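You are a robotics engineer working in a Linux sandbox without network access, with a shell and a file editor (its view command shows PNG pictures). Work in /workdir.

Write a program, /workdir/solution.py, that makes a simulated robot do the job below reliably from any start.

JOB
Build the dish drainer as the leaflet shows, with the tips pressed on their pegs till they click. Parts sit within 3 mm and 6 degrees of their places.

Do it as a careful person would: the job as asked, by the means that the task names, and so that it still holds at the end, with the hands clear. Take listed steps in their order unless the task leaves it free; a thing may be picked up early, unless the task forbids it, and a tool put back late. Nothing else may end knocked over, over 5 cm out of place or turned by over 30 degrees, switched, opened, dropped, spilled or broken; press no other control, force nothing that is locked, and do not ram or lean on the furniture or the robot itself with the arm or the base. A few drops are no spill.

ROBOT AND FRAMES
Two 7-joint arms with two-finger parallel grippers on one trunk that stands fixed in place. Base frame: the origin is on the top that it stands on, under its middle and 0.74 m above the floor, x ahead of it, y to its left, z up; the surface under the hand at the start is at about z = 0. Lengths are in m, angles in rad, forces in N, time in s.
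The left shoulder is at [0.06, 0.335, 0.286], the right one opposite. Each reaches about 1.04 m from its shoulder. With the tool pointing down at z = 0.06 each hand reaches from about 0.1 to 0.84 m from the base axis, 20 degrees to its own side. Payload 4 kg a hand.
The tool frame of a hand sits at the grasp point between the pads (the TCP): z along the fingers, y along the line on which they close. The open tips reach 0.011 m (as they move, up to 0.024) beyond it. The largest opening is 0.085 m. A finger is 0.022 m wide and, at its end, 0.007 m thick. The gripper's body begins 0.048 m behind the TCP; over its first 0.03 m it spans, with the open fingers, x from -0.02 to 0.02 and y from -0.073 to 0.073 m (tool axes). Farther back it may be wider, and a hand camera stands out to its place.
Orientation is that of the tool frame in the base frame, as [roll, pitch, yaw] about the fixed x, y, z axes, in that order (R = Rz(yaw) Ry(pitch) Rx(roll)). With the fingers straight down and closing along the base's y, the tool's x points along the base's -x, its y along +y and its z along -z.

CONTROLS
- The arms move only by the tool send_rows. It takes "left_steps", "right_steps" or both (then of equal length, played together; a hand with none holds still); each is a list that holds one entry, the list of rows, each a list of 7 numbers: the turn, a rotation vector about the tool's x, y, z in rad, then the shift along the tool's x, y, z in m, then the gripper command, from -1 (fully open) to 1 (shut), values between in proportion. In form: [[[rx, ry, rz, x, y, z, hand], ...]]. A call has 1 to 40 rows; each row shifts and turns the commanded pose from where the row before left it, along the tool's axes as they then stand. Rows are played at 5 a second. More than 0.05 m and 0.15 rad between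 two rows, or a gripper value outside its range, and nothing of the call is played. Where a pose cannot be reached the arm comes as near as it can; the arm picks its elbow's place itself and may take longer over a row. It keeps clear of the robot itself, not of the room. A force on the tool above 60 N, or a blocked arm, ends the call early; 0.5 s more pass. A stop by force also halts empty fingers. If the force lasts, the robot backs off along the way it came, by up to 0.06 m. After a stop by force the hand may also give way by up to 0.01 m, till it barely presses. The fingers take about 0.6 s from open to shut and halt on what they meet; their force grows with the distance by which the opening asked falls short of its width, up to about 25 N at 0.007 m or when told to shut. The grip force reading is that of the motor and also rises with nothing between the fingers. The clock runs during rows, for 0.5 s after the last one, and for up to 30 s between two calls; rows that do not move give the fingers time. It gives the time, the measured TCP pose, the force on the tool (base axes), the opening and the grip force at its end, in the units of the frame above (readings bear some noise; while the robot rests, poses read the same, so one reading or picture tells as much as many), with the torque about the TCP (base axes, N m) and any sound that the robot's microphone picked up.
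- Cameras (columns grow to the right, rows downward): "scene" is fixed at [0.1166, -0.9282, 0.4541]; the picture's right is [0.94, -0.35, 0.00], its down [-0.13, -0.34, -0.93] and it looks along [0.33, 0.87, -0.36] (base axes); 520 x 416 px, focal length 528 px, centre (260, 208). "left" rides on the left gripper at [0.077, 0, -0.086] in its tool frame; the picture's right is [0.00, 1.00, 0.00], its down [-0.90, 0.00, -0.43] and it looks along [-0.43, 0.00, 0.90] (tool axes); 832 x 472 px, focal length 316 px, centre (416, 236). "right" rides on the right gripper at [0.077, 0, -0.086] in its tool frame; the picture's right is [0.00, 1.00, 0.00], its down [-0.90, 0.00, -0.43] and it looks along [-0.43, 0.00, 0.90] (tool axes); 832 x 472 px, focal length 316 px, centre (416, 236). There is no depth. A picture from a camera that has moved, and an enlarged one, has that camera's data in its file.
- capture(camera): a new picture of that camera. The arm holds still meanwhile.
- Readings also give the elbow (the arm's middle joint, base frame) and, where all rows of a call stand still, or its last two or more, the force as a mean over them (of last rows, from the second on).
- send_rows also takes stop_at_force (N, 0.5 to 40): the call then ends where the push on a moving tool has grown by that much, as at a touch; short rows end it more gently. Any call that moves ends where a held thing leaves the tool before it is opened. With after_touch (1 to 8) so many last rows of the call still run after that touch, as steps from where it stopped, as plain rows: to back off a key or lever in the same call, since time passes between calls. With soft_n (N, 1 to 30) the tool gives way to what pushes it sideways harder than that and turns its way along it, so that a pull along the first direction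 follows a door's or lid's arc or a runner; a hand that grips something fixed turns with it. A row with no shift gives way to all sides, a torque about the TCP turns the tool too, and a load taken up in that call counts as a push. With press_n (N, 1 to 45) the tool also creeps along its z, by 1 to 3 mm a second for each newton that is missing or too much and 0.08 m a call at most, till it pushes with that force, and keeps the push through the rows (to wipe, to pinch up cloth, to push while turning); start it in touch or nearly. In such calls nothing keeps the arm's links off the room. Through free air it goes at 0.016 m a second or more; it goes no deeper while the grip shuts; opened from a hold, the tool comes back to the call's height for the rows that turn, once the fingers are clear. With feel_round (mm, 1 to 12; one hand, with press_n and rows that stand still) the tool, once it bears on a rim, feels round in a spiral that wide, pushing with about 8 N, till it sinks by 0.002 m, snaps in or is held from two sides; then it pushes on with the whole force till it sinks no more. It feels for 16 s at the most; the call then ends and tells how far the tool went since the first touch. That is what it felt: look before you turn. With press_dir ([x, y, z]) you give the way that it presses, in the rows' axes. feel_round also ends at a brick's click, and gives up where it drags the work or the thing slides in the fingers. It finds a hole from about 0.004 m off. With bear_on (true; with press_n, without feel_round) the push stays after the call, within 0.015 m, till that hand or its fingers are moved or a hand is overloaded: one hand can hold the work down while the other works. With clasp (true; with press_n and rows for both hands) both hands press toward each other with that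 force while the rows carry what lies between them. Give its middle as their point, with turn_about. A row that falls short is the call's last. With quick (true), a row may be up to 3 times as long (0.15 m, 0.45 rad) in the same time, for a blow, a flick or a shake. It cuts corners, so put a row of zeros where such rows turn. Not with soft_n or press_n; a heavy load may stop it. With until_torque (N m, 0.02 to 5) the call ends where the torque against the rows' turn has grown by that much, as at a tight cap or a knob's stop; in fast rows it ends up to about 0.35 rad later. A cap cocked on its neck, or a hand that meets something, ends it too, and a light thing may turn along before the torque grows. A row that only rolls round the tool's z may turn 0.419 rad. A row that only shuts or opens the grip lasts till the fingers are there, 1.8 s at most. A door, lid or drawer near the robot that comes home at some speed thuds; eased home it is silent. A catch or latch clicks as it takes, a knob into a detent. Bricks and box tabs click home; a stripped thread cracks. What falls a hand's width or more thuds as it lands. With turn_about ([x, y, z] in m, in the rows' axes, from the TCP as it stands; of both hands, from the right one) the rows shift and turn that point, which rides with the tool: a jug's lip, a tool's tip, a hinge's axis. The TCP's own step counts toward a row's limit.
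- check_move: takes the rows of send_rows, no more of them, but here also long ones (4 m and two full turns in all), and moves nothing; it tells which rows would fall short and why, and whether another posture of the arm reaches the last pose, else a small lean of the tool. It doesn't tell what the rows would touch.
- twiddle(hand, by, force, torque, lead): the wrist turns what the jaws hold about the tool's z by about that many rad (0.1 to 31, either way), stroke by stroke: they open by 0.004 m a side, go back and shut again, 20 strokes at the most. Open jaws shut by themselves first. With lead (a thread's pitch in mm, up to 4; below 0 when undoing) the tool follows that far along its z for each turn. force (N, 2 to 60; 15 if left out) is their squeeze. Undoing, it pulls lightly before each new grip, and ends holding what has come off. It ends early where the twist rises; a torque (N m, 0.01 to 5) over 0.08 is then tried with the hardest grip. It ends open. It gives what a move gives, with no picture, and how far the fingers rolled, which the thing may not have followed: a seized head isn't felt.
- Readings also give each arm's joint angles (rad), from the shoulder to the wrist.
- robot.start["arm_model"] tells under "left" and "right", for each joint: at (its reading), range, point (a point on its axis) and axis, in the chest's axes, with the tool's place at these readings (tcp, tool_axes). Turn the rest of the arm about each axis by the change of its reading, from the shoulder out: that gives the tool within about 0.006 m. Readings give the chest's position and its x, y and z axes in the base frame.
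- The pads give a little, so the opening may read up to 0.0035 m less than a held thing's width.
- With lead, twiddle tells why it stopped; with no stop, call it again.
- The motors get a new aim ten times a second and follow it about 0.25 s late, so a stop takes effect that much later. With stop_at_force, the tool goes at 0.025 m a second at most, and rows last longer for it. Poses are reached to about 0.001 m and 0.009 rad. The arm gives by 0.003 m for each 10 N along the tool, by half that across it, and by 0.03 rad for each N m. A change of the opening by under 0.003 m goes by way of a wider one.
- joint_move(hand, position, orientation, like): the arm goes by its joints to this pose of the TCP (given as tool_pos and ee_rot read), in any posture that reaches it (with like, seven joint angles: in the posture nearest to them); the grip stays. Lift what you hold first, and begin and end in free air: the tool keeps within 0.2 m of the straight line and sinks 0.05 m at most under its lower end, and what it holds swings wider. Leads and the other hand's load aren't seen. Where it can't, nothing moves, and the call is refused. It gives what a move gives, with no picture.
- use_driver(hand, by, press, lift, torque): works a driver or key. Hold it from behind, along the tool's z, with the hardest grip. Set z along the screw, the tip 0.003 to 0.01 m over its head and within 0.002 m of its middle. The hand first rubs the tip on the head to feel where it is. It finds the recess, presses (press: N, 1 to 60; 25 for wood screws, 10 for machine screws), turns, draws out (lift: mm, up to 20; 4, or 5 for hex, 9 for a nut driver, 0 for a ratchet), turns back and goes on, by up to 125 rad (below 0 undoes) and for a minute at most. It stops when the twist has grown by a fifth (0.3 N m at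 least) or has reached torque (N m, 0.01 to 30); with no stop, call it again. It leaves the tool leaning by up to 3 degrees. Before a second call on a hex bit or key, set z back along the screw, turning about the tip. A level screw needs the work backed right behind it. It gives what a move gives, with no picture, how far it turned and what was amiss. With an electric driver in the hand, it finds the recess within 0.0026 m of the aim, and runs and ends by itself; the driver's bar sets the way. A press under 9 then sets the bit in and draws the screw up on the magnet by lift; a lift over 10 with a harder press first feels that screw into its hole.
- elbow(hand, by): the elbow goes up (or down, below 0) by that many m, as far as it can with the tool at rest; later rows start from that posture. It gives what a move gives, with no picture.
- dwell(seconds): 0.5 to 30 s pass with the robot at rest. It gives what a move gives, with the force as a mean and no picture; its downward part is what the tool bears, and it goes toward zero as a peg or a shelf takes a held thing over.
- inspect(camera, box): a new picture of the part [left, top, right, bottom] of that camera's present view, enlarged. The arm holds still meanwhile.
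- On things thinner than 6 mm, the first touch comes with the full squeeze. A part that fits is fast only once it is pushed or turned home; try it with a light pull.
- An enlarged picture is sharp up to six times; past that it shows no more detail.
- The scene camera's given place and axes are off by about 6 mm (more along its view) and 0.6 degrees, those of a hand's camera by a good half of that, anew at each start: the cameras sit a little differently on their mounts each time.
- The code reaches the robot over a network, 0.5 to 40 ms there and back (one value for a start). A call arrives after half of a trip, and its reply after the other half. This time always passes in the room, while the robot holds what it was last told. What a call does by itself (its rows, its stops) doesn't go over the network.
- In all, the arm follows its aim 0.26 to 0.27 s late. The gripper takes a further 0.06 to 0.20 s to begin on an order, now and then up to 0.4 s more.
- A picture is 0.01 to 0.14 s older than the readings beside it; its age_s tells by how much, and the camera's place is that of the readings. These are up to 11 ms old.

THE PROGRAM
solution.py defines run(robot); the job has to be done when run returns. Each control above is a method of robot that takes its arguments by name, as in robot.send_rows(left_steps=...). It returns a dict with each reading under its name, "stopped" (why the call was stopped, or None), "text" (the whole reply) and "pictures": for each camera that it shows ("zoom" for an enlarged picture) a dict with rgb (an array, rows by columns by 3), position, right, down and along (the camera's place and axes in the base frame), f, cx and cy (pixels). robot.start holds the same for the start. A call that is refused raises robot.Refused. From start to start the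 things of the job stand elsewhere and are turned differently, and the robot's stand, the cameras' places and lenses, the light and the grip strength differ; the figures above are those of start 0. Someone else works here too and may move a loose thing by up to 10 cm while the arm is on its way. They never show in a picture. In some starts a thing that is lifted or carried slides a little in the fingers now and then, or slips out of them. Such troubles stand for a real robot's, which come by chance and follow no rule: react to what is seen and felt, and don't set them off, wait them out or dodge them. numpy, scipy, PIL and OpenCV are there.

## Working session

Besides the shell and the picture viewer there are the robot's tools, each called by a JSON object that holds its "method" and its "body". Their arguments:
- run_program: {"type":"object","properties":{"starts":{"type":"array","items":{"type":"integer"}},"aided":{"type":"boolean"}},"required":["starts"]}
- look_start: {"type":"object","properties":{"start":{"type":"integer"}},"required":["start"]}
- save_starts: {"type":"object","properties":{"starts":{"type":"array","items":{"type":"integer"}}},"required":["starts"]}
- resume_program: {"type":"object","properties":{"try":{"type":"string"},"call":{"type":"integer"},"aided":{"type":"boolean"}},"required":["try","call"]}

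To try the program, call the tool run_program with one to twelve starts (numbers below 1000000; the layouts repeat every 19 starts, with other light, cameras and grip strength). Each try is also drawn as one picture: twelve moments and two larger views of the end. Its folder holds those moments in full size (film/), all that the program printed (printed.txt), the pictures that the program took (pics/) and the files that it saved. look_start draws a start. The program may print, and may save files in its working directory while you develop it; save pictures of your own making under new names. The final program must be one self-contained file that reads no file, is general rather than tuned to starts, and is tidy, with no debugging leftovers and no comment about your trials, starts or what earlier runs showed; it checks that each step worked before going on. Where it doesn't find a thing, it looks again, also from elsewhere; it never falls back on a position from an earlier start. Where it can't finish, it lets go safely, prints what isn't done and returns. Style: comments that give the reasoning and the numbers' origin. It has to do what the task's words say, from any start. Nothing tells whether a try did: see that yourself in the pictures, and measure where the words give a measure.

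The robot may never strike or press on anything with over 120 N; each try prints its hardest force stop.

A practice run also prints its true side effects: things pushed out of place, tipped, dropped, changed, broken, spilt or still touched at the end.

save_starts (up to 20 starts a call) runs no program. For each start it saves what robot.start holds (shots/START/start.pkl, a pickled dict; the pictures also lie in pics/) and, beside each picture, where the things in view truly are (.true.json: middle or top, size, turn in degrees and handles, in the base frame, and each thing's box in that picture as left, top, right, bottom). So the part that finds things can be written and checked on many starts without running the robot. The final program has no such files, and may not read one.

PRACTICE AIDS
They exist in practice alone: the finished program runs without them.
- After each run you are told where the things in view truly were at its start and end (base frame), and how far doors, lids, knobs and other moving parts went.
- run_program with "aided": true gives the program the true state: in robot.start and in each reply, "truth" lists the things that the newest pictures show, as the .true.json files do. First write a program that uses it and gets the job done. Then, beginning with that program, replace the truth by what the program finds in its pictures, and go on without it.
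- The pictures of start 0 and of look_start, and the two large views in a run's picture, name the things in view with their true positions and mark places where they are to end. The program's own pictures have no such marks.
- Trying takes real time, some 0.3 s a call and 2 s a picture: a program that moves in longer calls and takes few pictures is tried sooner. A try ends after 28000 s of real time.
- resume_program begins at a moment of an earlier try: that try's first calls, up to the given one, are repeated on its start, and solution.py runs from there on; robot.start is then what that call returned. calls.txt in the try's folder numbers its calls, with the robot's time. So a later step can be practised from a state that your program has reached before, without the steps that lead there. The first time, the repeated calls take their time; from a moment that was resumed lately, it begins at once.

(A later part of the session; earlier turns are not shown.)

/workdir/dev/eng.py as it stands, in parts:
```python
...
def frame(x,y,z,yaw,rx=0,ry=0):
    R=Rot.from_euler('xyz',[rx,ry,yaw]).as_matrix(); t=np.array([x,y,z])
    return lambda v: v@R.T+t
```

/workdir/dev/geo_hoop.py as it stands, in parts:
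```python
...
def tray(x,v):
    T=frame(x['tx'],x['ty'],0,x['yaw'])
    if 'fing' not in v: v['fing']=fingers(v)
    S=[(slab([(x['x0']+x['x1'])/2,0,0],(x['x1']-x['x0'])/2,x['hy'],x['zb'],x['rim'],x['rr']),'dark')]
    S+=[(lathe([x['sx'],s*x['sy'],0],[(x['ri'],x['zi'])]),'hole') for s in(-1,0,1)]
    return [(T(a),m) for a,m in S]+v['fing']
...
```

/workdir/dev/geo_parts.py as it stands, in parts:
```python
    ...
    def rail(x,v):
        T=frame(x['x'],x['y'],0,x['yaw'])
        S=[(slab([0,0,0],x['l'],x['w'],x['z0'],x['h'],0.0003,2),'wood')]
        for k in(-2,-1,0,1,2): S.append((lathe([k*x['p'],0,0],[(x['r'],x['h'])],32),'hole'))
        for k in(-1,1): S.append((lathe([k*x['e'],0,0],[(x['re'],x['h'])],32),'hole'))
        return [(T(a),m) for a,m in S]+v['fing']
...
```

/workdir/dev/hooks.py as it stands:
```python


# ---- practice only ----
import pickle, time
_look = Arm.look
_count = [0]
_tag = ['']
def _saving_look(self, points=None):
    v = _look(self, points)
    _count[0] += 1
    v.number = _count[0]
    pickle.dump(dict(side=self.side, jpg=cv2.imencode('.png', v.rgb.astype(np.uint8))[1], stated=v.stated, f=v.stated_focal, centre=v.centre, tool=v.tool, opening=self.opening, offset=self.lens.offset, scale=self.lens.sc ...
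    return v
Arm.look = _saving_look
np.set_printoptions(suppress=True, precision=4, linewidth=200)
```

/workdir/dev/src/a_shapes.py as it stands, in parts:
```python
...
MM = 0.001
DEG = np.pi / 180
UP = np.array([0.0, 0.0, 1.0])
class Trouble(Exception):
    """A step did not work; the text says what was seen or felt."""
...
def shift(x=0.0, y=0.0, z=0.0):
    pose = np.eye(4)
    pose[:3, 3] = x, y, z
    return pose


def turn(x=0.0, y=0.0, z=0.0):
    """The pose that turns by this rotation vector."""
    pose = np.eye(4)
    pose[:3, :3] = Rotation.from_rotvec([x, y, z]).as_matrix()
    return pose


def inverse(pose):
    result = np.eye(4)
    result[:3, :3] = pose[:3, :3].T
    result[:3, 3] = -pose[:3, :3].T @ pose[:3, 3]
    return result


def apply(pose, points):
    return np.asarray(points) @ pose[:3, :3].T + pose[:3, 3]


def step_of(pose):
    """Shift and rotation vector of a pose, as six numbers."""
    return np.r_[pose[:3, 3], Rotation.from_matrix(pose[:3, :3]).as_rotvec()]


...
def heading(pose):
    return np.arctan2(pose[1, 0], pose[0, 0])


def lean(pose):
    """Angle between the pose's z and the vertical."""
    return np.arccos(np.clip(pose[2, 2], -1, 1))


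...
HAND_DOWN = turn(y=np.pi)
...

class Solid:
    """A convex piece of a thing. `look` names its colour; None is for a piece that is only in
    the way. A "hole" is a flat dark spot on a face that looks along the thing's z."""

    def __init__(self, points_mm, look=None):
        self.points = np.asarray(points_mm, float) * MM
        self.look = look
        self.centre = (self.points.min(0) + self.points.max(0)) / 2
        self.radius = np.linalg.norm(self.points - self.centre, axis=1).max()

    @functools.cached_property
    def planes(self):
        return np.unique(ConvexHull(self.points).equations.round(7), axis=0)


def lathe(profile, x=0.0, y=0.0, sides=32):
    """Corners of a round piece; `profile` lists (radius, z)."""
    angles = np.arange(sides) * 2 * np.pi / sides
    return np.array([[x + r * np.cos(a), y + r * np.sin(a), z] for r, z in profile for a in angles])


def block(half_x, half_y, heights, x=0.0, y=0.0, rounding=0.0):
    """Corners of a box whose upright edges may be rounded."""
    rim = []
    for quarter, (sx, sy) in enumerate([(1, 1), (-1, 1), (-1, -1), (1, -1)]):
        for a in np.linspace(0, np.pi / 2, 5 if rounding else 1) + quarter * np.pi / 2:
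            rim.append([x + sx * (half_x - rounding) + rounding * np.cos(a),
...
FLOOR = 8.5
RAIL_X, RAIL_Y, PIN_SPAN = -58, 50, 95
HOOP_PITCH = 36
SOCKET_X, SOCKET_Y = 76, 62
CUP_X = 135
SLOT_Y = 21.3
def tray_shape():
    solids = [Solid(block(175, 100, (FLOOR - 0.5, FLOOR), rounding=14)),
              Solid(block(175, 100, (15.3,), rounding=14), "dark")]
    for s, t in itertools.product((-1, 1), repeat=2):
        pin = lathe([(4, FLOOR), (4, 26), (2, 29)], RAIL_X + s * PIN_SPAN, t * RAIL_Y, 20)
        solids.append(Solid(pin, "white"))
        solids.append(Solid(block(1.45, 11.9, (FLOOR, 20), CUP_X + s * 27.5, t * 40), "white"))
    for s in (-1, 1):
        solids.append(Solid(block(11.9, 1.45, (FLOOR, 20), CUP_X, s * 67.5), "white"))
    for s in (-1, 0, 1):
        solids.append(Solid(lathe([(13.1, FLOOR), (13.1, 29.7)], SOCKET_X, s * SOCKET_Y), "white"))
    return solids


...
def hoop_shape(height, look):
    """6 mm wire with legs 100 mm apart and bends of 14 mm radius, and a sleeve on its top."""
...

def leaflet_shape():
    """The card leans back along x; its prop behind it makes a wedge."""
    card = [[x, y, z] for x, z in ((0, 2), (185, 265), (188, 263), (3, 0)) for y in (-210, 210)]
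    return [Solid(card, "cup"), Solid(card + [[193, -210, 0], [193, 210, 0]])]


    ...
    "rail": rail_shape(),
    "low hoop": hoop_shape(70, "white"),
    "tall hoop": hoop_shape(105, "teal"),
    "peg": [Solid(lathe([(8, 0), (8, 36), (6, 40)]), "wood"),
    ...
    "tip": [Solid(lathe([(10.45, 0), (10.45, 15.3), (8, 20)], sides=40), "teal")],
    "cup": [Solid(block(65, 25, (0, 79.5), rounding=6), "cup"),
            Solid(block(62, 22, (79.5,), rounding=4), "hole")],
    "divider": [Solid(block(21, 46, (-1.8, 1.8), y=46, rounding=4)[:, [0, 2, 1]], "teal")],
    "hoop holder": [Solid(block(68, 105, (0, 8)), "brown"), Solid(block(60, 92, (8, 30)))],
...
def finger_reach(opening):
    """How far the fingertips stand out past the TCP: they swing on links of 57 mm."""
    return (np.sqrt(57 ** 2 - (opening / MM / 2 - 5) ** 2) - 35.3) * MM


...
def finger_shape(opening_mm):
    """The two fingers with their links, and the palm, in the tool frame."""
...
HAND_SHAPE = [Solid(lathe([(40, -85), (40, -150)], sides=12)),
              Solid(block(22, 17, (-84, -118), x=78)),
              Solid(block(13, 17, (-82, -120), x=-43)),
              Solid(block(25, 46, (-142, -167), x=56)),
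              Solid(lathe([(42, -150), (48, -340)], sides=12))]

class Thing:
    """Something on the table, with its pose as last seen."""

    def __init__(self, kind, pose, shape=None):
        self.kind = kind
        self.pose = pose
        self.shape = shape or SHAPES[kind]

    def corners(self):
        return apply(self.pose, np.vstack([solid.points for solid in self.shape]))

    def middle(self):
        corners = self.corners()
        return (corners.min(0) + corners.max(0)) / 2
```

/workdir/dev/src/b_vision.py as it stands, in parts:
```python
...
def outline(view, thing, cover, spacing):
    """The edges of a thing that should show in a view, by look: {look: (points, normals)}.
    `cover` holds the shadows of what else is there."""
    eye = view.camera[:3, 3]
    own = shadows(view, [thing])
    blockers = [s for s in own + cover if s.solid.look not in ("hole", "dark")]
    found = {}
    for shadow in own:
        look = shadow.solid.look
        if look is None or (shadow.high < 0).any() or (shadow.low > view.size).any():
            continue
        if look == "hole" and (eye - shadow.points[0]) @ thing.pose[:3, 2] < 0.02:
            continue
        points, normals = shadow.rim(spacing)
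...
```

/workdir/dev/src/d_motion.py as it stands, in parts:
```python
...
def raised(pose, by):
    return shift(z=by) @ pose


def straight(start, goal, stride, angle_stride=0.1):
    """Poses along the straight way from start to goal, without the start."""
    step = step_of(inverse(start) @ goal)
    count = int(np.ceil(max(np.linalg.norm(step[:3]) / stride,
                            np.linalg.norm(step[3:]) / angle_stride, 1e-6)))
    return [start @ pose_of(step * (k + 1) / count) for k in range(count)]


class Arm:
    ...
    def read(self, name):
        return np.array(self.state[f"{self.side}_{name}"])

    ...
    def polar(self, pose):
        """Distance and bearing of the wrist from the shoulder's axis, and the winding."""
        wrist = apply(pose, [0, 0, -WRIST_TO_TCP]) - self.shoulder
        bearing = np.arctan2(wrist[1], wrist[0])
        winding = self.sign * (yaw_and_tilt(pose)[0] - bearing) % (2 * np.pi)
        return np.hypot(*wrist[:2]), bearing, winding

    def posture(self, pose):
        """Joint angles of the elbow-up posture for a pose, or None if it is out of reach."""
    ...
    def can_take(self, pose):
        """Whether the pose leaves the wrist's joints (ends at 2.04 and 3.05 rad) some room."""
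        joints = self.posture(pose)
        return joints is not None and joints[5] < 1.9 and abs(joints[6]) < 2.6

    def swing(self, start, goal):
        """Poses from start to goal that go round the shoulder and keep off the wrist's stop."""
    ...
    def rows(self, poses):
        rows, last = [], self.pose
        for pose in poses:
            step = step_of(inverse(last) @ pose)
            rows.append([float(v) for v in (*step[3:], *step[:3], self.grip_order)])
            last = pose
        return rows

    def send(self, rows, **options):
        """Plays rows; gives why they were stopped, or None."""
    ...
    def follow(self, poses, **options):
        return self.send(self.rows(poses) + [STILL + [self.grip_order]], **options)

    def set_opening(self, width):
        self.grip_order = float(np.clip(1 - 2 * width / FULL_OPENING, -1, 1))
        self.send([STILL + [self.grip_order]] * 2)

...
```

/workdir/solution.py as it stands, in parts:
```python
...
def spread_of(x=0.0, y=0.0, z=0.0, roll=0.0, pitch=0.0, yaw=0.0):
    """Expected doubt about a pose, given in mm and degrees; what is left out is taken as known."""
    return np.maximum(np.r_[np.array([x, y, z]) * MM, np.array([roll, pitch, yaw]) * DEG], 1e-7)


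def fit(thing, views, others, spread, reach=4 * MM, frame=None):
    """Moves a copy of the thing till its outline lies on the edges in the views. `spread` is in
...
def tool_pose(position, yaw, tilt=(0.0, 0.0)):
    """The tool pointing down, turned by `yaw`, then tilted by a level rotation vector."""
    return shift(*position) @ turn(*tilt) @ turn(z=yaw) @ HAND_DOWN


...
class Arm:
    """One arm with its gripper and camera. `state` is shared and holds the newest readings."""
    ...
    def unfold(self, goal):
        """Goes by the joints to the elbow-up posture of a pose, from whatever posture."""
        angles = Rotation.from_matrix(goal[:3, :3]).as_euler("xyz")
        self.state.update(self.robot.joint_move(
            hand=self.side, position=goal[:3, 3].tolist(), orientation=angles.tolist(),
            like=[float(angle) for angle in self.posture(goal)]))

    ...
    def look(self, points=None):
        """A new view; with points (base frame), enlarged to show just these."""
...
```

```bash
cd /workdir/dev; python - <<'E'
import re
p='src/a_shapes.py'; s=open(p).read()
s=s.replace('''        return np.unique(ConvexHull(self.points).equations.round(7), axis=0)
''','''        return np.unique(ConvexHull(self.points).equations.round(7), axis=0)

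    @functools.cached_property
    def surface(self):
        """Points all over the faces: 3 mm apart, and further on large pieces."""
        spacing = max(3 * MM, self.radius / 30)
        points = []
        for a, b, c in self.points[ConvexHull(self.points).simplices]:
            count = int(max(np.linalg.norm(side) for side in (b - a, c - a, c - b)) / spacing) + 1
            u, v = np.mgrid[:count + 1, :count + 1].reshape(2, -1, 1) / count
            points.append((a + u * (b - a) + v * (c - a))[(u + v).ravel() <= 1])
        points = np.vstack(points)
        return points[np.unique((points / spacing).round(), axis=0, return_index=True)[1]]
''')
s=s.replace('''        solids.append(Solid(block(11.9, 1.45, (FLOOR, 20), CUP_X, s * 67.5), "white"))
''','''        solids.append(Solid(block(11.9, 1.45, (FLOOR, 20), CUP_X, s * 67.5), "white"))
        solids.append(Solid(block(161, 1.5, (0, 15.2), y=s * 98.4)))
        solids.append(Solid(block(1.5, 86, (0, 15.2), x=s * 173.4)))
''')
s=s.replace('''    def middle(self):
        corners''','''    def surface(self):
        return apply(self.pose, np.vstack([solid.surface for solid in self.shape
                                           if solid.look not in FLAT_LOOKS]))

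    def middle(self):
        corners''')
s=s.replace('''class Solid:
    """A convex piece of a thing. `look` names its colour; None is for a piece that is only in
    the way. A "hole" is a flat dark spot on a face that looks along the thing's z."""
''','''FLAT_LOOKS = ("hole", "dark")  # a dark spot on a face that looks along z, and the tray's rim


class Solid:
    """A convex piece of a thing. `look` names its colour; None is for a piece that is only in
    the way."""
''')
open(p,'w').write(s)
p='src/b_vision.py'; s=open(p).read()
s=s.replace('not in ("hole", "dark")','not in FLAT_LOOKS')
open(p,'w').write(s)
E
cat > src/e_plan.py <<'E'
# ---------------------------------------------------------------------------------------------
# Choosing a grip and a way
# ---------------------------------------------------------------------------------------------

ROUND_KINDS = ("peg", "tip")
ENTRY_ROOM, EXIT_ROOM = 12 * MM, 7 * MM  # by how much the fingers are wider than the part
ROOMY = 0.03  # more room than this is not worth anything


def clearance(shape, pose, cloud):
    """The least distance of a shape from the table and from a cloud of points, up to ROOMY."""
    corners = apply(pose, np.vstack([solid.points for solid in shape]))
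    low, high = corners.min(0), corners.max(0)
    near = apply(inverse(pose), cloud[((cloud > low - ROOMY) & (cloud < high + ROOMY)).all(1)])
    least = min(ROOMY, low[2])
    for solid in shape:
        points = near[np.abs(near - solid.centre).max(1) < solid.radius + max(least, 0)]
        if len(points) and solid.look not in FLAT_LOOKS:
            least = min(least, (points @ solid.planes[:, :3].T + solid.planes[:, 3]).max(1).min())
    return least


def hand_clearance(pose, opening, cloud):
    """The hand's body is known less well than its fingers, so it keeps 8 mm more."""
    return min(clearance(finger_shape(round(opening / MM)), pose, cloud),
               clearance(HAND_SHAPE, pose, cloud) - 8 * MM)


def cloud_of(things):
    return np.vstack([thing.surface() for thing in things])


def grip_sites(kind):
    """Where a part can be pinched, in its own frame: (point in mm, the axis along which the
    fingers close, width in mm, how far in mm the fingertips go past the point, cost)."""
    x, y, _ = np.eye(3)
    if kind == "rail":
        return [((along, 0, 14), y, 22, 9, abs(along) / 40) for along in range(-72, 73, 18)]
    if kind.endswith("hoop"):
        return [((0, 0, HOOP_HEIGHT[kind]), y, 12, 12, 0)]
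    if kind == "peg":
        return [((0, 0, 85), y, 12, 14, 0)]
    if kind == "tip":
        return [((0, 0, 12), y, 21, 8, 0)]
    if kind == "cup":
        return [((0, s * 23.5, 68), y, 3, 12, 0) for s in (-1, 1)]
    return [((0, 0, 80), y, 4, 12, 0)]


def likenesses(kind):
    """The turns after which a part looks and fits the same."""
    count = 24 if kind in ROUND_KINDS else 2
    return [turn(z=2 * np.pi * k / count) for k in range(count)]


class Grip:
    """One way to take a part and bring it to a goal."""

    def __init__(self, arm, thing, width, pick, place, pad):
        self.arm, self.thing, self.width = arm, thing, width
        self.pick, self.place = pick, place  # poses of the tool
        self.pad = pad  # the point between the pads, along the tool's z
        self.held = inverse(pick) @ thing.pose  # the part's pose in the tool frame


def pose_cost(arm, pose):
    """An upright hand, well inside its reach and far from the wrist's stop, is best."""
    slant = np.pi - lean(pose)
    if slant > 62 * DEG or abs(pose[2, 1]) > 0.26 or not arm.can_take(pose):
        return None
    radius, _, winding = arm.polar(pose)
    return (slant / (25 * DEG) + (max(0.32 - radius, radius - 0.6, 0) / 0.06) ** 2
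            + 0.3 * abs(winding - np.pi / 2) / np.pi + max(abs(winding - np.pi) - 2.1, 0))


def grips_by_cost(arms, thing, goal):
    """All grips with which an arm reaches both the part and its goal, with their costs."""
    options = []
    for point, closing, width, bite, site_cost in grip_sites(thing.kind):
        site = shift(*np.array(point) * MM) @ turn(z=-np.arctan2(closing[0], closing[1]))
        for angle, less, arm in itertools.product(range(-180, 180, 15), (0, 3), arms):
            pad = finger_reach(width * MM) - (bite - less) * MM
            tool = site @ turn(y=angle * DEG) @ HAND_DOWN @ shift(z=-pad)
            picks, places = [[(cost, pose) for like in likenesses(thing.kind)
                              for pose in [end @ like @ tool]
                              for cost in [pose_cost(arm, pose)] if cost is not None]
                             for end in (thing.pose, goal)]
            for (pick_cost, pick), (place_cost, place) in itertools.product(picks, places):
                cost = site_cost + pick_cost + place_cost + less / 3
                options.append((cost, (arm, thing, width * MM, pick, place, pad)))
    return sorted(options, key=lambda option: option[0])


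def choose_grip(arms, thing, goal, others):
    """The cheapest grip that leaves room on the way down, at the part and at the goal."""
    around = cloud_of(others)
    clouds = [np.vstack([around, Thing(thing.kind, end).surface()]) for end in (thing.pose, goal)]
    rooms = {}

    def room(pose, width, extra, cloud):
        if id(pose) not in rooms:
            least = hand_clearance(pose, width, around)
            for height in (0, 0.015, 0.04, 0.08):
                if least > 0:
                    least = min(least, hand_clearance(raised(pose, height), width + extra, cloud))
            rooms[id(pose)] = least
        return rooms[id(pose)]

    best, best_cost = None, np.inf
    for cost, (arm, _, width, pick, place, pad) in grips_by_cost(arms, thing, goal):
        if cost >= best_cost:
            break
        least = room(pick, width, ENTRY_ROOM, clouds[0])
        if least > MM:
            least = min(least, room(place, width, EXIT_ROOM, clouds[1]))
        cost += max(3 * MM - least, 0) / MM
        if least > MM and cost < best_cost:
            best, best_cost = Grip(arm, thing, width, pick, place, pad), cost
            best.cost, best.room = cost, least
    return best


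def route(arm, goal, cloud, load=()):
    """Poses that lead up, round the shoulder and down to the goal, as low as leaves 2 cm of room.
    `load` is the shape of what is held, in the tool frame."""
    start = arm.pose
    for height in np.arange(max(start[2, 3], goal[2, 3]), 0.52, 0.025):
        top, over = raised(start, height - start[2, 3]), raised(goal, height - goal[2, 3])
        way = arm.swing(top, over)
        if all(arm.posture(pose) is not None and hand_clearance(pose, arm.opening, cloud) > 0.015
               and (not load or clearance(load, pose, cloud) > 0.02) for pose in way[::-1]):
            return straight(start, top, 0.03) + [top] + way + [over] + straight(over, goal, 0.03)
    raise Trouble("there is no free way for the hand")
E
python - <<'E'
p='/workdir/dev/src/a_shapes.py'; s=open(p).read()
s=s.replace('HOOP_PITCH = 36\n','HOOP_PITCH = 36\nHOOP_HEIGHT = {"low hoop": 70, "tall hoop": 105}\n')
s=s.replace('hoop_shape(70, "white")','hoop_shape(HOOP_HEIGHT["low hoop"], "white")').replace('hoop_shape(105, "teal")','hoop_shape(HOOP_HEIGHT["tall hoop"], "teal")')
open(p,'w').write(s)
p='/workdir/dev/src/d_motion.py'; s=open(p).read()
s=s.replace('''    def set_opening(self, width):''','''    def settle(self, goal, point=(0, 0, 0), within=0.5 * MM, tries=3):
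        """Corrects till `point` (tool frame) is where the goal has it. The arm's aim moves in
        steps of about 1 mm and half a degree, so the turn is put right first, then the point."""
        for attempt in range(tries):
            pose = self.pose
            if attempt == 0 and np.linalg.norm(step_of(inverse(pose) @ goal)[3:]) > 0.4 * DEG:
                self.follow(straight(pose, goal, 0.01, 0.05))
                continue
            miss = apply(goal, point) - apply(pose, point)
            note('   settle', miss * 1000)  # LOG
            if np.abs(miss * [1, 1, 0.5]).max() < within:
                break
            self.follow(straight(pose, shift(*miss) @ pose, 0.01))

    def feel(self, by, force):
        """Shifts the tool slowly till it meets `force` newtons; tells whether it did."""
        goal = shift(*by) @ self.pose
        return self.send(self.rows(straight(self.pose, goal, 3 * MM)), stop_at_force=force)

    def set_opening(self, width):''')
open(p,'w').write(s)
E
cat >> hooks.py <<'E'
def note(*a):
    print(*[np.round(x,2) if isinstance(x,(np.ndarray,float,np.floating)) else x for x in a])
def pp(pose):
    return np.r_[pose[:3,3]*1000, Rotation.from_matrix(pose[:3,:3]).as_euler('xyz')/DEG]
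def from_truth(truth):
    names={'drainer rail':'rail','tall plate hoop':'tall hoop','low plate hoop':'low hoop','glass peg':'peg','peg tip':'tip','cutlery cup':'cup','cup divider':'divider'}
    out=[]
    for t in truth:
        k=names.get(t['name'])
        if k: out.append(Thing(k,shift(t['centre'][0],t['centre'][1],t['foot_top_z'][0])@turn(z=(t['yaw']+(90 if k=='cup' else 0))*DEG)))
    return out
E
python - <<'E'
import json,glob
for f in glob.glob('/workdir/shots/0/pics/*.true.json'):
    for t in json.load(open(f))['things']:
        if 'holder' in t['name'] or 'leaf' in t['name'] or 'stand' in t['name'] or 'rack' in t['name']: print(t)
    print({t['name'] for t in json.load(open(f))['things']})
E
```

```text
{'tall plate hoop', 'low plate hoop', 'glass peg', 'cutlery cup', 'drainer rail', 'peg tip', 'cup divider'}
{'tall plate hoop', 'low plate hoop', 'glass peg', 'cutlery cup', 'drainer rail', 'peg tip', 'cup divider'}
{'tall plate hoop', 'low plate hoop', 'glass peg', 'cutlery cup', 'drainer rail', 'peg tip', 'cup divider'}
```

```bash
cd /workdir/dev; cat > src/f_job.py <<'E'
# ---------------------------------------------------------------------------------------------
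# The job
# ---------------------------------------------------------------------------------------------

HOLE_DEPTH = 18
TIP_BORE = 14


class Seat:
    """A place in the drainer. `depth` is how far its part sinks from the first touch till home."""

    def __init__(self, name, kind, depth_mm, offset, on=()):
        self.name, self.kind, self.depth = name, kind, depth_mm * MM
        self.offset = offset
        self.on = on  # the seats whose parts carry this one; the tray if there are none
        self.part = None

    def bases(self, tray):
        return [seat.part for seat in self.on] or [tray]

    def pose(self, tray):
        if len(self.on) < 2:
            return self.bases(tray)[0].pose @ self.offset
        holes = [nearest_like("rail", rail.pose, tray.pose) @ self.offset for rail in self.bases(tray)]
        a, b = holes[0][:3, 3], holes[1][:3, 3]
        return shift(*(a + b) / 2) @ turn(z=np.arctan2(b[1] - a[1], b[0] - a[0]))


def leaflet_seats():
    def at(x=0.0, y=0.0, z=0.0, yaw=0.0):
        return shift(x * MM, y * MM, z * MM) @ turn(z=yaw * DEG)

    rails = [Seat(f"rail {k + 1}", "rail", 29 - FLOOR, at(RAIL_X, s * RAIL_Y, FLOOR))
             for k, s in enumerate((1, -1))]
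    hoops = [Seat(f"hoop {k + 3}", "low hoop" if k > 0 else "tall hoop", HOLE_DEPTH,
                  at(k * HOOP_PITCH, 0, 22 - HOLE_DEPTH), rails) for k in (1, 0, -1, -2, 2)]
    pegs = [Seat(f"peg {k + 1}", "peg", 30 - FLOOR, at(SOCKET_X, s * SOCKET_Y, FLOOR))
            for k, s in enumerate((1, 0, -1))]
    tips = [Seat(f"tip {k + 1}", "tip", TIP_BORE, at(z=100 - TIP_BORE), [peg])
            for k, peg in enumerate(pegs)]
    cup = Seat("cup", "cup", 20 - FLOOR, at(CUP_X, 0, FLOOR, 90))
    dividers = [Seat(f"divider {k + 1}", "divider", 77, at(s * SLOT_Y, 0, 3, 90), [cup])
                for k, s in enumerate((1, -1))]
    return rails + hoops + pegs + tips + [cup] + dividers


def nearest_like(kind, goal, pose):
    """Of the poses that are as good as `goal` for such a part, the one nearest to `pose`."""
    angle = heading(inverse(goal) @ pose)
    return goal @ turn(z=angle if kind in ROUND_KINDS else np.round(angle / np.pi) * np.pi)


def box_round(pose, half_x, half_y, heights):
    return apply(pose, block(half_x, half_y, heights) * MM)


class Job:
    def __init__(self, robot):
        self.robot = robot
        self.state = dict(robot.start)
        self.arms = [Arm(robot, self.state, side) for side in ("left", "right")]
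        self.seats = leaflet_seats()
        self.tray = None
        self.tray_for = {}
        self.loose = []
        self.scenery = []
        self.working = None

    def things(self, but=None):
        placed = [seat.part for seat in self.seats if seat.part]
        return [thing for thing in [self.tray] + placed + self.loose + self.scenery
                if thing is not but]

    def go(self, arm, goal, grip=None):
        load = [Solid(apply(grip.held, solid.points) / MM, solid.look)
                for solid in grip.thing.shape] if grip else ()
        stopped = arm.follow(route(arm, goal, cloud_of(self.things(grip and grip.thing)), load))
        if stopped:
            raise Trouble(f"the {arm.side} arm was stopped on its way: {stopped}")

    def rest_pose(self, arm):
        return camera_down([0.38, 0.33 if arm.sign > 0 else -0.40, 0.47], arm.sign * np.pi / 2)

    def take_over(self, arm):
        """Clears the other arm away. The arms disagree by a millimetre or two about where the
        tray is, so the drainer is shifted to where this one found it."""
        if self.working not in (None, arm):
            self.go(self.working, self.rest_pose(self.working))
            if arm in self.tray_for:
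                change = self.tray_for[arm] @ inverse(self.tray_for[self.working])
                for thing in [self.tray] + [seat.part for seat in self.seats if seat.part]:
                    thing.pose = change @ thing.pose
        self.working = arm

    def calibrate(self, arm):
        self.take_over(arm)
        views = []
        for winding, height, x, half in ((60, 0.25, 0, 175), (140, 0.11, 90, 80),
                                         (220, 0.25, 0, 175), (300, 0.11, 90, 80)):
            middle = self.tray.pose @ shift(x * MM)
            bearing = arm.polar(middle)[1]
            goal = tool_pose(middle[:3, 3] + height * UP, bearing + arm.sign * winding * DEG)
            self.go(arm, goal)
            views.append(arm.look(box_round(middle, half, 80, (20,))))
        share = calibrate(arm.lens, self.tray, views, self.things(self.tray))
        note('calibrated', arm.side, share, pp(self.tray.pose), step_of(arm.lens.offset) * 1000, arm.lens.scale * 100)  # LOG
        self.tray_for[arm] = self.tray.pose

    def pick(self, grip):
        arm, thing = grip.arm, grip.thing
        self.take_over(arm)
        arm.set_opening(grip.width + ENTRY_ROOM)
        self.go(arm, raised(grip.pick, 0.07))
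        view = arm.look(thing.corners())
        sway = 3 if thing.kind.endswith("hoop") or thing.kind == "divider" else 0
        pose, share, length = fit(thing, [view], self.things(), spread_of(6, 6, 0.3, sway, 0, 0 if thing.kind in ROUND_KINDS else 5))
        note('  pre-pick', pp(thing.pose), pp(pose), share, length)  # LOG
        thing.pose = pose
        goal = pose @ inverse(grip.held)
        if sway:
            goal = shift(*goal[:3, 3]) @ turn(z=heading(goal @ inverse(grip.pick))) @ shift(*-grip.pick[:3, 3]) @ grip.pick
        arm.follow(straight(arm.pose, raised(goal, 0.032), 0.02))
        arm.settle(raised(goal, 0.032), within=0.8 * MM)
        stopped = arm.feel(goal[:3, 3] - arm.pose[:3, 3], 6)
        note('  down', stopped, (arm.pose - goal)[:3, 3] * 1000, arm.read('force'))  # LOG
        arm.set_opening(0)
        note('  closed', arm.opening * 1000, arm.read('grip_force'), arm.read('force'), (arm.pose - goal)[:3, 3] * 1000)  # LOG
        grip.held[:3, 3] = (inverse(arm.pose) @ thing.pose @ inverse(grip.held) @ shift(0, 0, 0))[:3, 3] * [1, 0, 1] + grip.held[:3, 3]
        stopped = arm.follow(straight(arm.pose, raised(arm.pose, 0.035), 0.007))
        note('  lifted', stopped, arm.opening * 1000, arm.read('force'))  # LOG

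    def aim(self, grip, seat, spread):
        """Measures the part in the fingers and its seat in one picture. Gives the tool's pose
        with the part at home."""
        arm, thing = grip.arm, grip.thing
        thing.pose = arm.pose @ grip.held
        home = seat.pose(self.tray)
        view = arm.look(np.vstack([thing.corners(), Thing(thing.kind, home).corners(), box_round(home, 45, 45, (20,))]))
        thing.pose = view.tool @ grip.held
        frame = view.tool @ shift(z=grip.pad)
        thing.pose, share, length = fit(thing, [view], self.things(), spread, frame=frame)
        note('  held', step_of(shift(z=-grip.pad) @ inverse(view.tool) @ thing.pose @ inverse(grip.held) @ shift(z=grip.pad)) * [1e3, 1e3, 1e3, 57.3, 57.3, 57.3], share, length, view.number)  # LOG
        grip.held = inverse(view.tool) @ thing.pose
        for base in seat.bases(self.tray):
            pose, share, length = fit(base, [view], self.things(), spread_of(1.5, 1.5, 0, yaw=0.4), reach=2.5 * MM, frame=shift(*home[:3, 3]))
            note('  base', base.kind, pp(pose) - pp(base.pose), share, length)  # LOG
            base.pose = pose
        home = nearest_like(seat.kind, seat.pose(self.tray), grip.place @ grip.held)
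        note('  off', pp(inverse(home) @ thing.pose))  # LOG
        return home @ inverse(grip.held)

    def place(self, grip, seat):
        arm, thing = grip.arm, grip.thing
        self.go(arm, raised(grip.place, seat.depth + 0.018), grip)
        roll = 2 if thing.kind.endswith("hoop") else 0.7
        goal = self.aim(grip, seat, spread_of(2, 0.7, 1, roll, 2, 0.7))
        foot = grip.held[:3, 3]
        arm.settle(raised(goal, seat.depth + 0.004), foot)
        goal = self.aim(grip, seat, spread_of(1, 0.5, 0.5, 1, 1, 0.3))
        arm.settle(raised(goal, seat.depth + 0.004), foot)
        for force in (4, 10) + ((25, 35) if thing.kind == "tip" else ()):
            stopped = arm.feel([0, 0, goal[2, 3] - 0.008 - arm.pose[2, 3]], force)
            note('  lowered', stopped, (apply(arm.pose, foot) - apply(goal, foot)) * 1000, arm.read('force'), self.state['text'][-150:] if 'lick' in self.state['text'] or 'ound' in self.state['text'] else '')  # LOG
        self.aim(grip, seat, spread_of(1, 0.5, 2, 1, 1, 0.3))
        arm.set_opening(grip.width + EXIT_ROOM)
        arm.follow(straight(arm.pose, raised(arm.pose, 0.07), 0.015))
        view = arm.look(thing.corners())
        pose, share, length = fit(thing, [view], self.things(), spread_of(2, 2, 2, 2, 2, 0 if thing.kind in ROUND_KINDS else 2))
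        note('  placed', pp(inverse(nearest_like(seat.kind, seat.pose(self.tray), pose)) @ pose), share, length)  # LOG
        note('  truth', min(((np.hypot(*(np.array(t['centre'][:2]) - pose[:2, 3])) + abs(t['centre'][2] - thing.middle()[2]), t['centre'], t['tilt'], t['foot_top_z']) for t in self.state.get('truth', [])), default=None))  # LOG
        thing.pose = nearest_like(seat.kind, seat.pose(self.tray), pose)
        thing.pose[:2, 3] = pose[:2, 3]
        self.loose.remove(thing)
        seat.part = thing

    def install(self, seat):
        t0 = time.time()  # LOG
        grips = [choose_grip(self.arms, thing, seat.pose(self.tray), self.things(thing))
                 for thing in self.loose if thing.kind == seat.kind]
        grip = min((grip for grip in grips if grip), key=lambda grip: grip.cost)
        note(seat.name, grip.arm.side, 'cost', grip.cost, 'room', grip.room * 1000, pp(grip.pick), pp(grip.place), time.time() - t0)  # LOG
        self.pick(grip)
        self.place(grip, seat)


def camera_down(position, yaw):
    pose = tool_pose([0, 0, 0], yaw) @ turn(y=0.444)
    return shift(*(np.array(position) - apply(pose, [0.077, 0, -0.086]))) @ pose


def run(robot):
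    job = Job(robot)
    job.loose = from_truth(robot.start['truth'])
    job.tray = Thing("tray", shift(0.4144, 0.0303) @ turn(z=-90 * DEG))
    job.scenery = [Thing("leaflet", shift(0.57, 0.03)), Thing("hoop holder", shift(0.389, 0.364) @ turn(z=-83 * DEG)),
                   Thing("peg holder", shift(0.409, -0.229) @ turn(z=93 * DEG)), Thing("robot", np.eye(4), ROBOT_SHAPE)]
    for arm in job.arms:
        arm.follow(straight(arm.pose, raised(arm.pose, 0.40 - arm.pose[2, 3]), 0.04))
    for arm in sorted(job.arms, key=lambda arm: -abs(arm.pose[1, 3])):
        arm.unfold(job.rest_pose(arm))
        arm.look()
    for arm in job.arms[::-1]:
        job.calibrate(arm)
    for seat in job.seats:
        job.install(seat)
    job.go(job.working, job.rest_pose(job.working))
E
python - <<'E'
p='/workdir/dev/src/a_shapes.py'; s=open(p).read()
s=s.replace('''

class Thing:''','''
# The feet of the two arms and the camera post between them, in the base frame.
ROBOT_SHAPE = [Solid(lathe([(50, 0), (50, 340)], x, y, 12))
               for x, y in ((60, 335), (0, 0), (60, -335))]


class Thing:''')
open(p,'w').write(s)
E
cat > build.sh <<'E'
#!/bin/bash
cd /workdir/dev
if [ "$1" = final ]; then python - <<'P'
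import glob
parts=[''.join(l for l in open(f) if not l.rstrip().endswith('# LOG')).strip('\n') for f in sorted(glob.glob('src/*.py'))]
open('../solution.py','w').write('\n\n\n'.join(parts)+'\n')
P
else cat src/*.py hooks.py $1 > ../solution.py; fi
python -m py_compile ../solution.py
E
chmod +x build.sh; ./build.sh
cat > /workdir/tmp/t3.py <<'E'
import sys,time,pickle; sys.path.insert(0,'/workdir'); import json,glob
from solution import *
class R: start=pickle.load(open('/workdir/shots/0/start.pkl','rb'))
job=Job(R)
job.loose=from_truth(json.load(open(glob.glob('/workdir/shots/0/pics/*scene*.true.json')[0]))['things'])
job.tray = Thing("tray", shift(0.4144, 0.0303) @ turn(z=-90 * DEG))
job.scenery = [Thing("leaflet", shift(0.57, 0.03)), Thing("hoop holder", shift(0.389, 0.364) @ turn(z=-83 * DEG)),Thing("peg holder", shift(0.409, -0.229) @ turn(z=93 * DEG)), Thing("robot", np.eye(4), ROBOT_SHAPE)]
print(len(cloud_of(job.things())))
for seat in job.seats:
    t0=time.time()
    grips = [choose_grip(job.arms, thing, seat.pose(job.tray), job.things(thing)) for thing in job.loose if thing.kind == seat.kind]
    grip = min((grip for grip in grips if grip), key=lambda grip: grip.cost)
    note(seat.name, grip.arm.side, 'cost', grip.cost, 'room', grip.room * 1000, pp(grip.pick).round(), pp(grip.place).round(), time.time() - t0)
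    job.loose.remove(grip.thing); grip.thing.pose=seat.pose(job.tray); seat.part=grip.thing
E
cd /workdir/tmp; python t3.py
```

```text
55698
rail 1 left cost 0.12 room 3.6 [ 166.  -17.   26.  180.    0. -125.] [464.  88.  35. 180.   0. -90.] 1.53
rail 2 right cost 0.25 room 3.6 [187. 247.  26. 180.   0.  71.] [ 364.   88.   35. -180.    0.   90.] 0.75
hoop 4 left cost 1.8 room 3.4 [304. 353.  88. 180.   0. -83.] [414.  52.  92. 180.   0.   0.] 0.8
hoop 3 left cost 0.21 room 3.4 [472. 374. 123. 180.   0. -83.] [414.  88. 127. 180.   0.   0.] 0.69
hoop 2 left cost 0.2 room 3.4 [430. 369. 123. 180.   0. -83.] [414. 124. 127. 180.   0.   0.] 0.38
hoop 1 left cost 0.2 room 3.4 [389. 364. 123. 180.   0. -83.] [414. 160. 127. 180.   0.   0.] 0.16
hoop 5 left cost 0.53 room 3.4 [346. 358.  88. 180.   0. -83.] [414.  16.  92. 180.   0.   0.] 0.17
peg 1 right cost 0.01 room 3.55 [ 364. -231.  101.  180.    0.  108.] [476. -46. 101. 180.   0. 120.] 3.41
peg 2 right cost 0.01 room 3.5 [ 409. -229.  101.  180.    0.  108.] [414. -46. 101. 180.   0. 135.] 2.37
peg 3 left cost 0.2 room 3.54 [ 320. -233.  101. -180.    0. -162.] [ 352.  -46.  101. -180.    0. -135.] 1.24
tip 1 left cost 0.01 room 3.55 [ 224. -186.   25.  180.    0. -158.] [ 476.  -46.  120. -180.    0. -135.] 5.73
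tip 2 right cost 0.07 room 3.55 [ 362. -365.   25.  180.    0.   87.] [414. -46. 120. 180.   0. 135.] 4.17
tip 3 left cost 2.54 room 3.55 [ 170. -348.   25.  180.    0.  -63.] [ 352.  -46.  120. -180.    0. -135.] 3.46Traceback (most recent call last):
  File "/workdir/tmp/t3.py", line 12, in <module>
    grip = min((grip for grip in grips if grip), key=lambda grip: grip.cost)
ValueError: min() iterable argument is empty
```

```bash
cd /workdir/dev; python - <<'E'
p='src/a_shapes.py'; s=open(p).read()
s=s.replace('''    "cup": [Solid(block(65, 25, (0, 79.5), rounding=6), "cup"),
            Solid(block(62, 22, (79.5,), rounding=4), "hole")],
''','''    "cup": cup_shape(),
''')
s=s.replace('''def leaflet_shape():''','''def cup_shape():
    """A floor and four walls, 3 mm thick."""
    corners = np.vstack([block(65, 25, (0, 79.5), rounding=6), block(62, 22, (0, 79.5))])
    walls = [corners[s * corners[:, axis] >= inner] for axis, inner in enumerate((62, 22))
             for s in (-1, 1)]
    return ([Solid(wall, "cup") for wall in walls + [block(65, 25, (0, 3), rounding=6)]]
            + [Solid(block(62, 22, (79.5,), rounding=3), "hole")])


def leaflet_shape():''')
open(p,'w').write(s)
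p='src/e_plan.py'; s=open(p).read()
a=s.index('def pose_cost'); b=s.index('def route')
s=s[:a]+'''def pose_cost(arm, pose):
    """Best is an upright hand on its own side, well inside its reach and far from the wrist's
    stop. None is for a pose that won't do."""
    slant = np.pi - lean(pose)
    if slant > 62 * DEG or abs(pose[2, 1]) > 0.26 or not arm.can_take(pose):
        return None
    radius, _, winding = arm.polar(pose)
    return (slant / (25 * DEG) + (max(0.32 - radius, radius - 0.6, 0) / 0.06) ** 2
            + (max(-arm.sign * pose[1, 3], 0) / 0.15) ** 2
            + 0.3 * abs(winding - np.pi / 2) / np.pi + max(abs(winding - np.pi) - 2.1, 0))


def best_pose(arm, ends, tool, width, extra, cloud, limit):
    """Of the likenesses `ends` of a part's pose, the one at which the hand (`tool`, in the part's
    frame) fits best, opened by `extra` and coming from above. Gives (cost, the tool's pose)."""
    costs = [(pose_cost(arm, end @ tool), end) for end in ends]
    best = (limit, None)
    for cost, end in sorted((c for c in costs if c[0] is not None), key=lambda c: c[0]):
        if cost >= best[0]:
            break
        room = hand_clearance(end @ tool, width, cloud)
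        for height in (0, 0.015, 0.04, 0.08):
            if room > MM:
                room = min(room, hand_clearance(raised(end @ tool, height), width + extra, cloud))
        cost += max(8 * MM - room, 0) / (4 * MM)
        if room > MM and cost < best[0]:
            best = (cost, end @ tool)
    return best


def choose_grip(arms, thing, goal, cloud, limit=30):
    """The cheapest grip with which an arm gets at both the part and its goal, or None."""
    starts, goals = [[end @ like for like in likenesses(thing.kind)] for end in (thing.pose, goal)]
    own = Thing(thing.kind, np.eye(4)).surface()
    options = []
    for point, closing, width, bite, cost in grip_sites(thing.kind):
        site = shift(*np.array(point) * MM) @ turn(z=-np.arctan2(closing[0], closing[1]))
        for angle, less in itertools.product(range(-60, 61, 15), (0, 3)):
            pad = finger_reach(width * MM) - (bite - less) * MM
            tool = site @ turn(y=angle * DEG) @ HAND_DOWN @ shift(z=-pad)
            options.append((abs(angle) / 25, cost + less / 3, tool, width * MM, pad))
    best = None
    for slant_cost, cost, tool, width, pad in sorted(options, key=lambda o: o[0] + o[1]):
        if cost + slant_cost >= limit:
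            break
        if hand_clearance(raised(tool, 1), width + EXIT_ROOM, own + UP) < MM:
            continue
        for arm in arms:
            pick_cost, pick = best_pose(arm, starts, tool, width, ENTRY_ROOM, cloud,
                                        limit - cost - slant_cost)
            if pick is None:
                continue
            place_cost, place = best_pose(arm, goals, tool, width, EXIT_ROOM, cloud,
                                          limit - cost - pick_cost)
            if place is not None:
                limit = cost + pick_cost + place_cost
                best = Grip(arm, thing, width, pick, place, pad, limit)
    return best


'''+s[b:]
s=s.replace('''width, pick, place, pad):
        self.arm, self.thing, self.width = arm, thing, width''','''width, pick, place, pad, cost):
        self.arm, self.thing, self.width, self.cost = arm, thing, width, cost''')
open(p,'w').write(s)
p='src/f_job.py'; s=open(p).read()
s=s.replace("seat.pose(self.tray), self.things(thing))\n","seat.pose(self.tray), cloud_of(self.things(thing)))\n").replace(" 'room', grip.room * 1000,","")
open(p,'w').write(s)
E
./build.sh; cd ../tmp; sed -i "s/job.things(thing))/cloud_of(job.things(thing)))/; s/ 'room', grip.room \* 1000,//" t3.py; python t3.py
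```

```text
59070
rail 1 left cost 1.13 [ 166.  -17.   29.  180.    0. -125.] [464.  88.  38. 180.   0. -90.] 2.71
rail 2 right cost 4.27 [181. 230.  29. 180.   0.  71.] [ 364.   70.   38. -180.    0.   90.] 1.55
hoop 4 left cost 1.8 [304. 353.  88. 180.   0. -83.] [414.  52.  92. 180.   0.   0.] 0.83
hoop 3 left cost 0.21 [472. 374. 123. 180.   0. -83.] [414.  88. 127. 180.   0.   0.] 0.31
hoop 2 left cost 0.35 [430. 369. 123. 180.   0. -83.] [414. 124. 127. 180.   0.   0.] 0.2
hoop 1 left cost 0.35 [389. 364. 123. 180.   0. -83.] [414. 160. 127. 180.   0.   0.] 0.1
hoop 5 left cost 0.66 [346. 358.  88. 180.   0. -83.] [414.  16.  92. 180.   0.   0.] 0.1
peg 1 right cost 0.01 [ 364. -231.  101.  180.    0.  108.] [476. -46. 101. 180.   0. 120.] 0.75
peg 2 right cost 0.01 [ 409. -229.  101.  180.    0.  108.] [414. -46. 101. 180.   0. 135.] 0.49
peg 3 right cost 0.43 [ 320. -233.  101.  180.    0.  108.] [352. -46. 101. 180.   0. 135.] 0.25
tip 1 right cost 1.93 [ 362. -365.   25.  180.    0.   87.] [476. -46. 120. 180.   0. 120.] 20.08
tip 2 left cost 3.51 [ 224. -186.   25.  180.    0. -158.] [ 414.  -46.  120. -180.    0. -135.] 14.88
tip 3 right cost 6.39 [ 178. -348.   26.  180.   30.   -3.] [344. -44. 121. 180.  30. 165.] 6.37
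cup right cost 0.37 [ 500. -387.   78.  180.    0.  -19.] [ 414. -128.   86.  180.    0.   -0.] 0.13
divider 1 right cost 0.07 [ 499. -224.   98.  180.    0.   93.] [ 436. -105.  101.  180.    0.   90.] 0.23
divider 2 right cost 0.08 [ 455. -227.   98.  180.    0.   93.] [ 393. -105.  101.  180.    0.   90.] 0.15
```

```bash
cd /workdir/dev; sed -i 's|cost += max(8 \* MM - room, 0) / (4 \* MM)|cost += max(4.9 * MM - room, 0) / (2 * MM)|; s|return \[((0, 0, 12), y, 21, 8, 0)\]|return [((0, 0, 12), y, 21, 7, 0)]|; s|(max(-arm.sign \* pose\[1, 3\], 0) / 0.15) \*\* 2|(max(-arm.sign * pose[1, 3] - 0.05, 0) / 0.09) ** 2|' src/e_plan.py; ./build.sh; cd ../tmp; python t3.py
```

```text
59070
rail 1 left cost 0.12 [ 166.  -17.   26.  180.    0. -125.] [464.  88.  35. 180.   0. -90.] 1.09
rail 2 right cost 4.1 [164. 179.  26. 180.   0.  71.] [ 364.   16.   35. -180.    0.   90.] 1.0
hoop 4 left cost 1.8 [304. 353.  88. 180.   0. -83.] [414.  52.  92. 180.   0.   0.] 0.84
hoop 3 left cost 0.21 [472. 374. 123. 180.   0. -83.] [414.  88. 127. 180.   0.   0.] 0.3
hoop 2 left cost 0.2 [430. 369. 123. 180.   0. -83.] [414. 124. 127. 180.   0.   0.] 0.2
hoop 1 left cost 0.2 [389. 364. 123. 180.   0. -83.] [414. 160. 127. 180.   0.   0.] 0.1
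hoop 5 left cost 0.53 [346. 358.  88. 180.   0. -83.] [414.  16.  92. 180.   0.   0.] 0.1
peg 1 right cost 0.01 [ 364. -231.  101.  180.    0.  108.] [476. -46. 101. 180.   0. 120.] 0.73
peg 2 right cost 0.01 [ 409. -229.  101.  180.    0.  108.] [414. -46. 101. 180.   0. 135.] 0.48
peg 3 right cost 0.43 [ 320. -233.  101.  180.    0.  108.] [352. -46. 101. 180.   0. 135.] 0.23
tip 1 right cost 0.25 [ 362. -365.   26.  180.    0.   87.] [476. -46. 121. 180.   0. 120.] 5.65
tip 2 left cost 2.45 [ 224. -186.   26.  180.    0. -158.] [ 414.  -46.  121. -180.    0. -165.] 5.4
tip 3 right cost 5.12 [ 179. -348.   27.  180.   30.   -3.] [344. -43. 122. 180.  30. 165.] 3.7
cup right cost 0.37 [ 500. -387.   78.  180.    0.  -19.] [ 414. -128.   86.  180.    0.   -0.] 0.13
divider 1 right cost 0.07 [ 499. -224.   98.  180.    0.   93.] [ 436. -105.  101.  180.    0.   90.] 0.27
divider 2 right cost 0.08 [ 455. -227.   98.  180.    0.   93.] [ 393. -105.  101.  180.    0.   90.] 0.16
```

{"method": "run_program", "body": {"starts": [0], "aided": true}}

```text
start 0: the program ran to its end; ended at 642 s after 370 calls; force stops 0; side effects: none; picture: runs/010_start0/film.png
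truly, at the start (base frame, m): drainer rail middle [0.187, 0.247, 0.011], turned 71.0 degrees; drainer rail middle [0.166, -0.017, 0.011], turned -125.0 degrees; tall plate hoop middle [0.43, 0.369, 0.064], turned -83.0 degrees; tall plate hoop middle [0.389, 0.364, 0.064], turned -83.0 degrees; tall plate hoop middle [0.472, 0.374, 0.064], turned -83.0 degrees; low plate hoop middle [0.346, 0.358, 0.046], turned -83.0 degrees; low plate hoop middle [0.304, 0.353, 0.046], turned -83.0 degrees; glass peg middle [0.32, -0.233, 0.058], turned 93.0 degrees; glass peg middle [0.364, -0.231, 0.058], turned 93.0 degrees; glass peg middle [0.409, -0.229, 0.058], turned 93.0 degrees; cutlery cup middle [0.508, -0.365, 0.04], turned -109.0 degrees; cup divider middle [0.455, -0.227, 0.054], turned -87.0 degrees; cup divider middle [0.499, -0.224, 0.054], turned -87.0 degrees; peg tip middle [0.17, -0.348, 0.01], turned 57.0 degrees; peg tip middle [0.224, -0.186, 0.01], turned 172.0 degrees; peg tip middle [0.362, -0.365, 0.01], turned 87.0 degrees
truly, at the end (base frame, m): drainer rail middle [0.365, 0.088, 0.019], turned 90.0 degrees; drainer rail middle [0.465, 0.088, 0.019], turned -90.0 degrees; tall plate hoop middle [0.415, 0.124, 0.064], turned 1.0 degrees; tall plate hoop middle [0.415, 0.16, 0.064], turned 1.0 degrees; tall plate hoop middle [0.415, 0.091, 0.064], turned 0.0 degrees; low plate hoop middle [0.415, 0.016, 0.046], turned 1.0 degrees; low plate hoop middle [0.415, 0.052, 0.046], turned 0.0 degrees; glass peg middle [0.353, -0.046, 0.058], turned 121.0 degrees; glass peg middle [0.477, -0.046, 0.058], turned 107.0 degrees; cutlery cup middle [0.413, -0.106, 0.054], turned -90.0 degrees; cup divider middle [0.394, -0.113, 0.129], turned -89.0 degrees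; cup divider middle [0.429, -0.097, 0.127], turned -87.0 degrees; peg tip middle [0.353, -0.046, 0.105], turned -149.0 degrees; peg tip middle [0.477, -0.046, 0.105], turned 121.0 degrees; hoop holder middle [0.387, 0.363, 0.015], turned -82.0 degrees; filter spout middle [0.502, 0.594, 0.101], turned -65.0 degrees
4 -0.04  0.01] 0.83 0.1 83
  base cup [-0.5   0.05  0.   -0.    0.    0.23] 0.29 0.87
  off [ 0.22  0.63 80.87  0.19 -0.36 -0.1 ]
   settle [-0.91  0.3   0.01]
   settle [-0.01 -0.1  -0.09]
  lowered stopped in row 4 (right hand): the force on the tool changed by as much as was asked; the commanded pose now lies on the row's line, as far along as the tool got [-0.89 -0.8  75.09] [0.1 0.  0.5] 
  lowered stopped in row 3 (right hand): the force on the tool changed by as much as was asked; the commanded pose now lies on the row's line, as far along as the tool got [-0.86 -0.6  74.99] [ 0.9 -0.8  1.9] 
  held [ 0.02  0.04 -0.05  0.1   0.02 -0.07] 0.85 0.1 84
  base cup [ 0.32 -1.13  0.    0.    0.    0.23] 0.36 0.96
  off [-0.57 -1.58 74.63  0.04 -0.35 -0.22]
  placed [-0.67 -4.07 74.66 -0.42 -0.37  2.01] 0.65 0.14
  truth (np.float64(0.014675999754902259), [0.429, -0.097, 0.127], 14, [0.078, 0.177])
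divider 2 right cost 0.08 [ 455.   -227.     97.62  180.      0.     93.  ] [ 389.12 -107.65  101.1  -180.     -0.     90.77] 0.21
  pre-pick [ 455. -227.    8.    0.    0.  -87.] [ 453.02 -227.43    7.99   -2.34   -0.    -87.14] 0.91 0.12
   settle [-0.22  0.96  1.04]
   settle [-0.62  0.36 -1.36]
  down None [ 0.02 -0.96 -0.14] [-0.8  0.5 -0.2]
  closed 4.2 21.2 [-0.8  1.1  0.8] [ 0.02 -0.96 -0.24]
  lifted None 4.2 [ 0.8 -1.   0.1]
  held [-0.02 -0.73  0.1   0.26 -0.32  0.26] 0.83 0.1 87
  base cup [ 1.26  0.22  0.   -0.    0.    0.22] 0.36 0.9
  off [-3.19 -3.54 93.7  -0.19 -0.54 -0.04]
   settle [-0.82  1.75  0.17]
   settle [-0.01  0.05 -0.03]
  held [-0.01 -0.02 -0.02 -0.06  0.06  0.02] 0.83 0.1 88
  base cup [ 1.65 -0.41  0.    0.    0.    0.01] 0.44 0.93
  off [-0.28 -1.7  80.96  0.11  0.01 -0.09]
   settle [ 1.58 -0.44 -0.05]
   settle [-0.43  0.36  0.05]
  lowered stopped in row 4 (right hand): the force on the tool changed by as much as was asked; the commanded pose now lies on the row's line, as far along as the tool got [ 0.3   0.57 78.86] [0.  0.7 0.7] 
  lowered stopped in row 3 (right hand): the force on the tool changed by as much as was asked; the commanded pose now lies on the row's line, as far along as the tool got [ 0.18 -0.12 78.16] [0.2 1.5 1.4] 
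  held [ 0.1  -0.06 -0.26 -0.02  0.29  0.  ] 0.84 0.1 89
  base cup [0.01 0.15 0.   0.   0.   0.03] 0.47 0.92
  off [-0.35  0.08 78.15  0.29  0.67 -0.08]
  placed [ 0.56  1.61 78.39  1.35  1.34 -0.66] 0.95 0.13
  truth (np.float64(0.011317249424447519), [0.394, -0.113, 0.129], 12, [0.08, 0.178])
```

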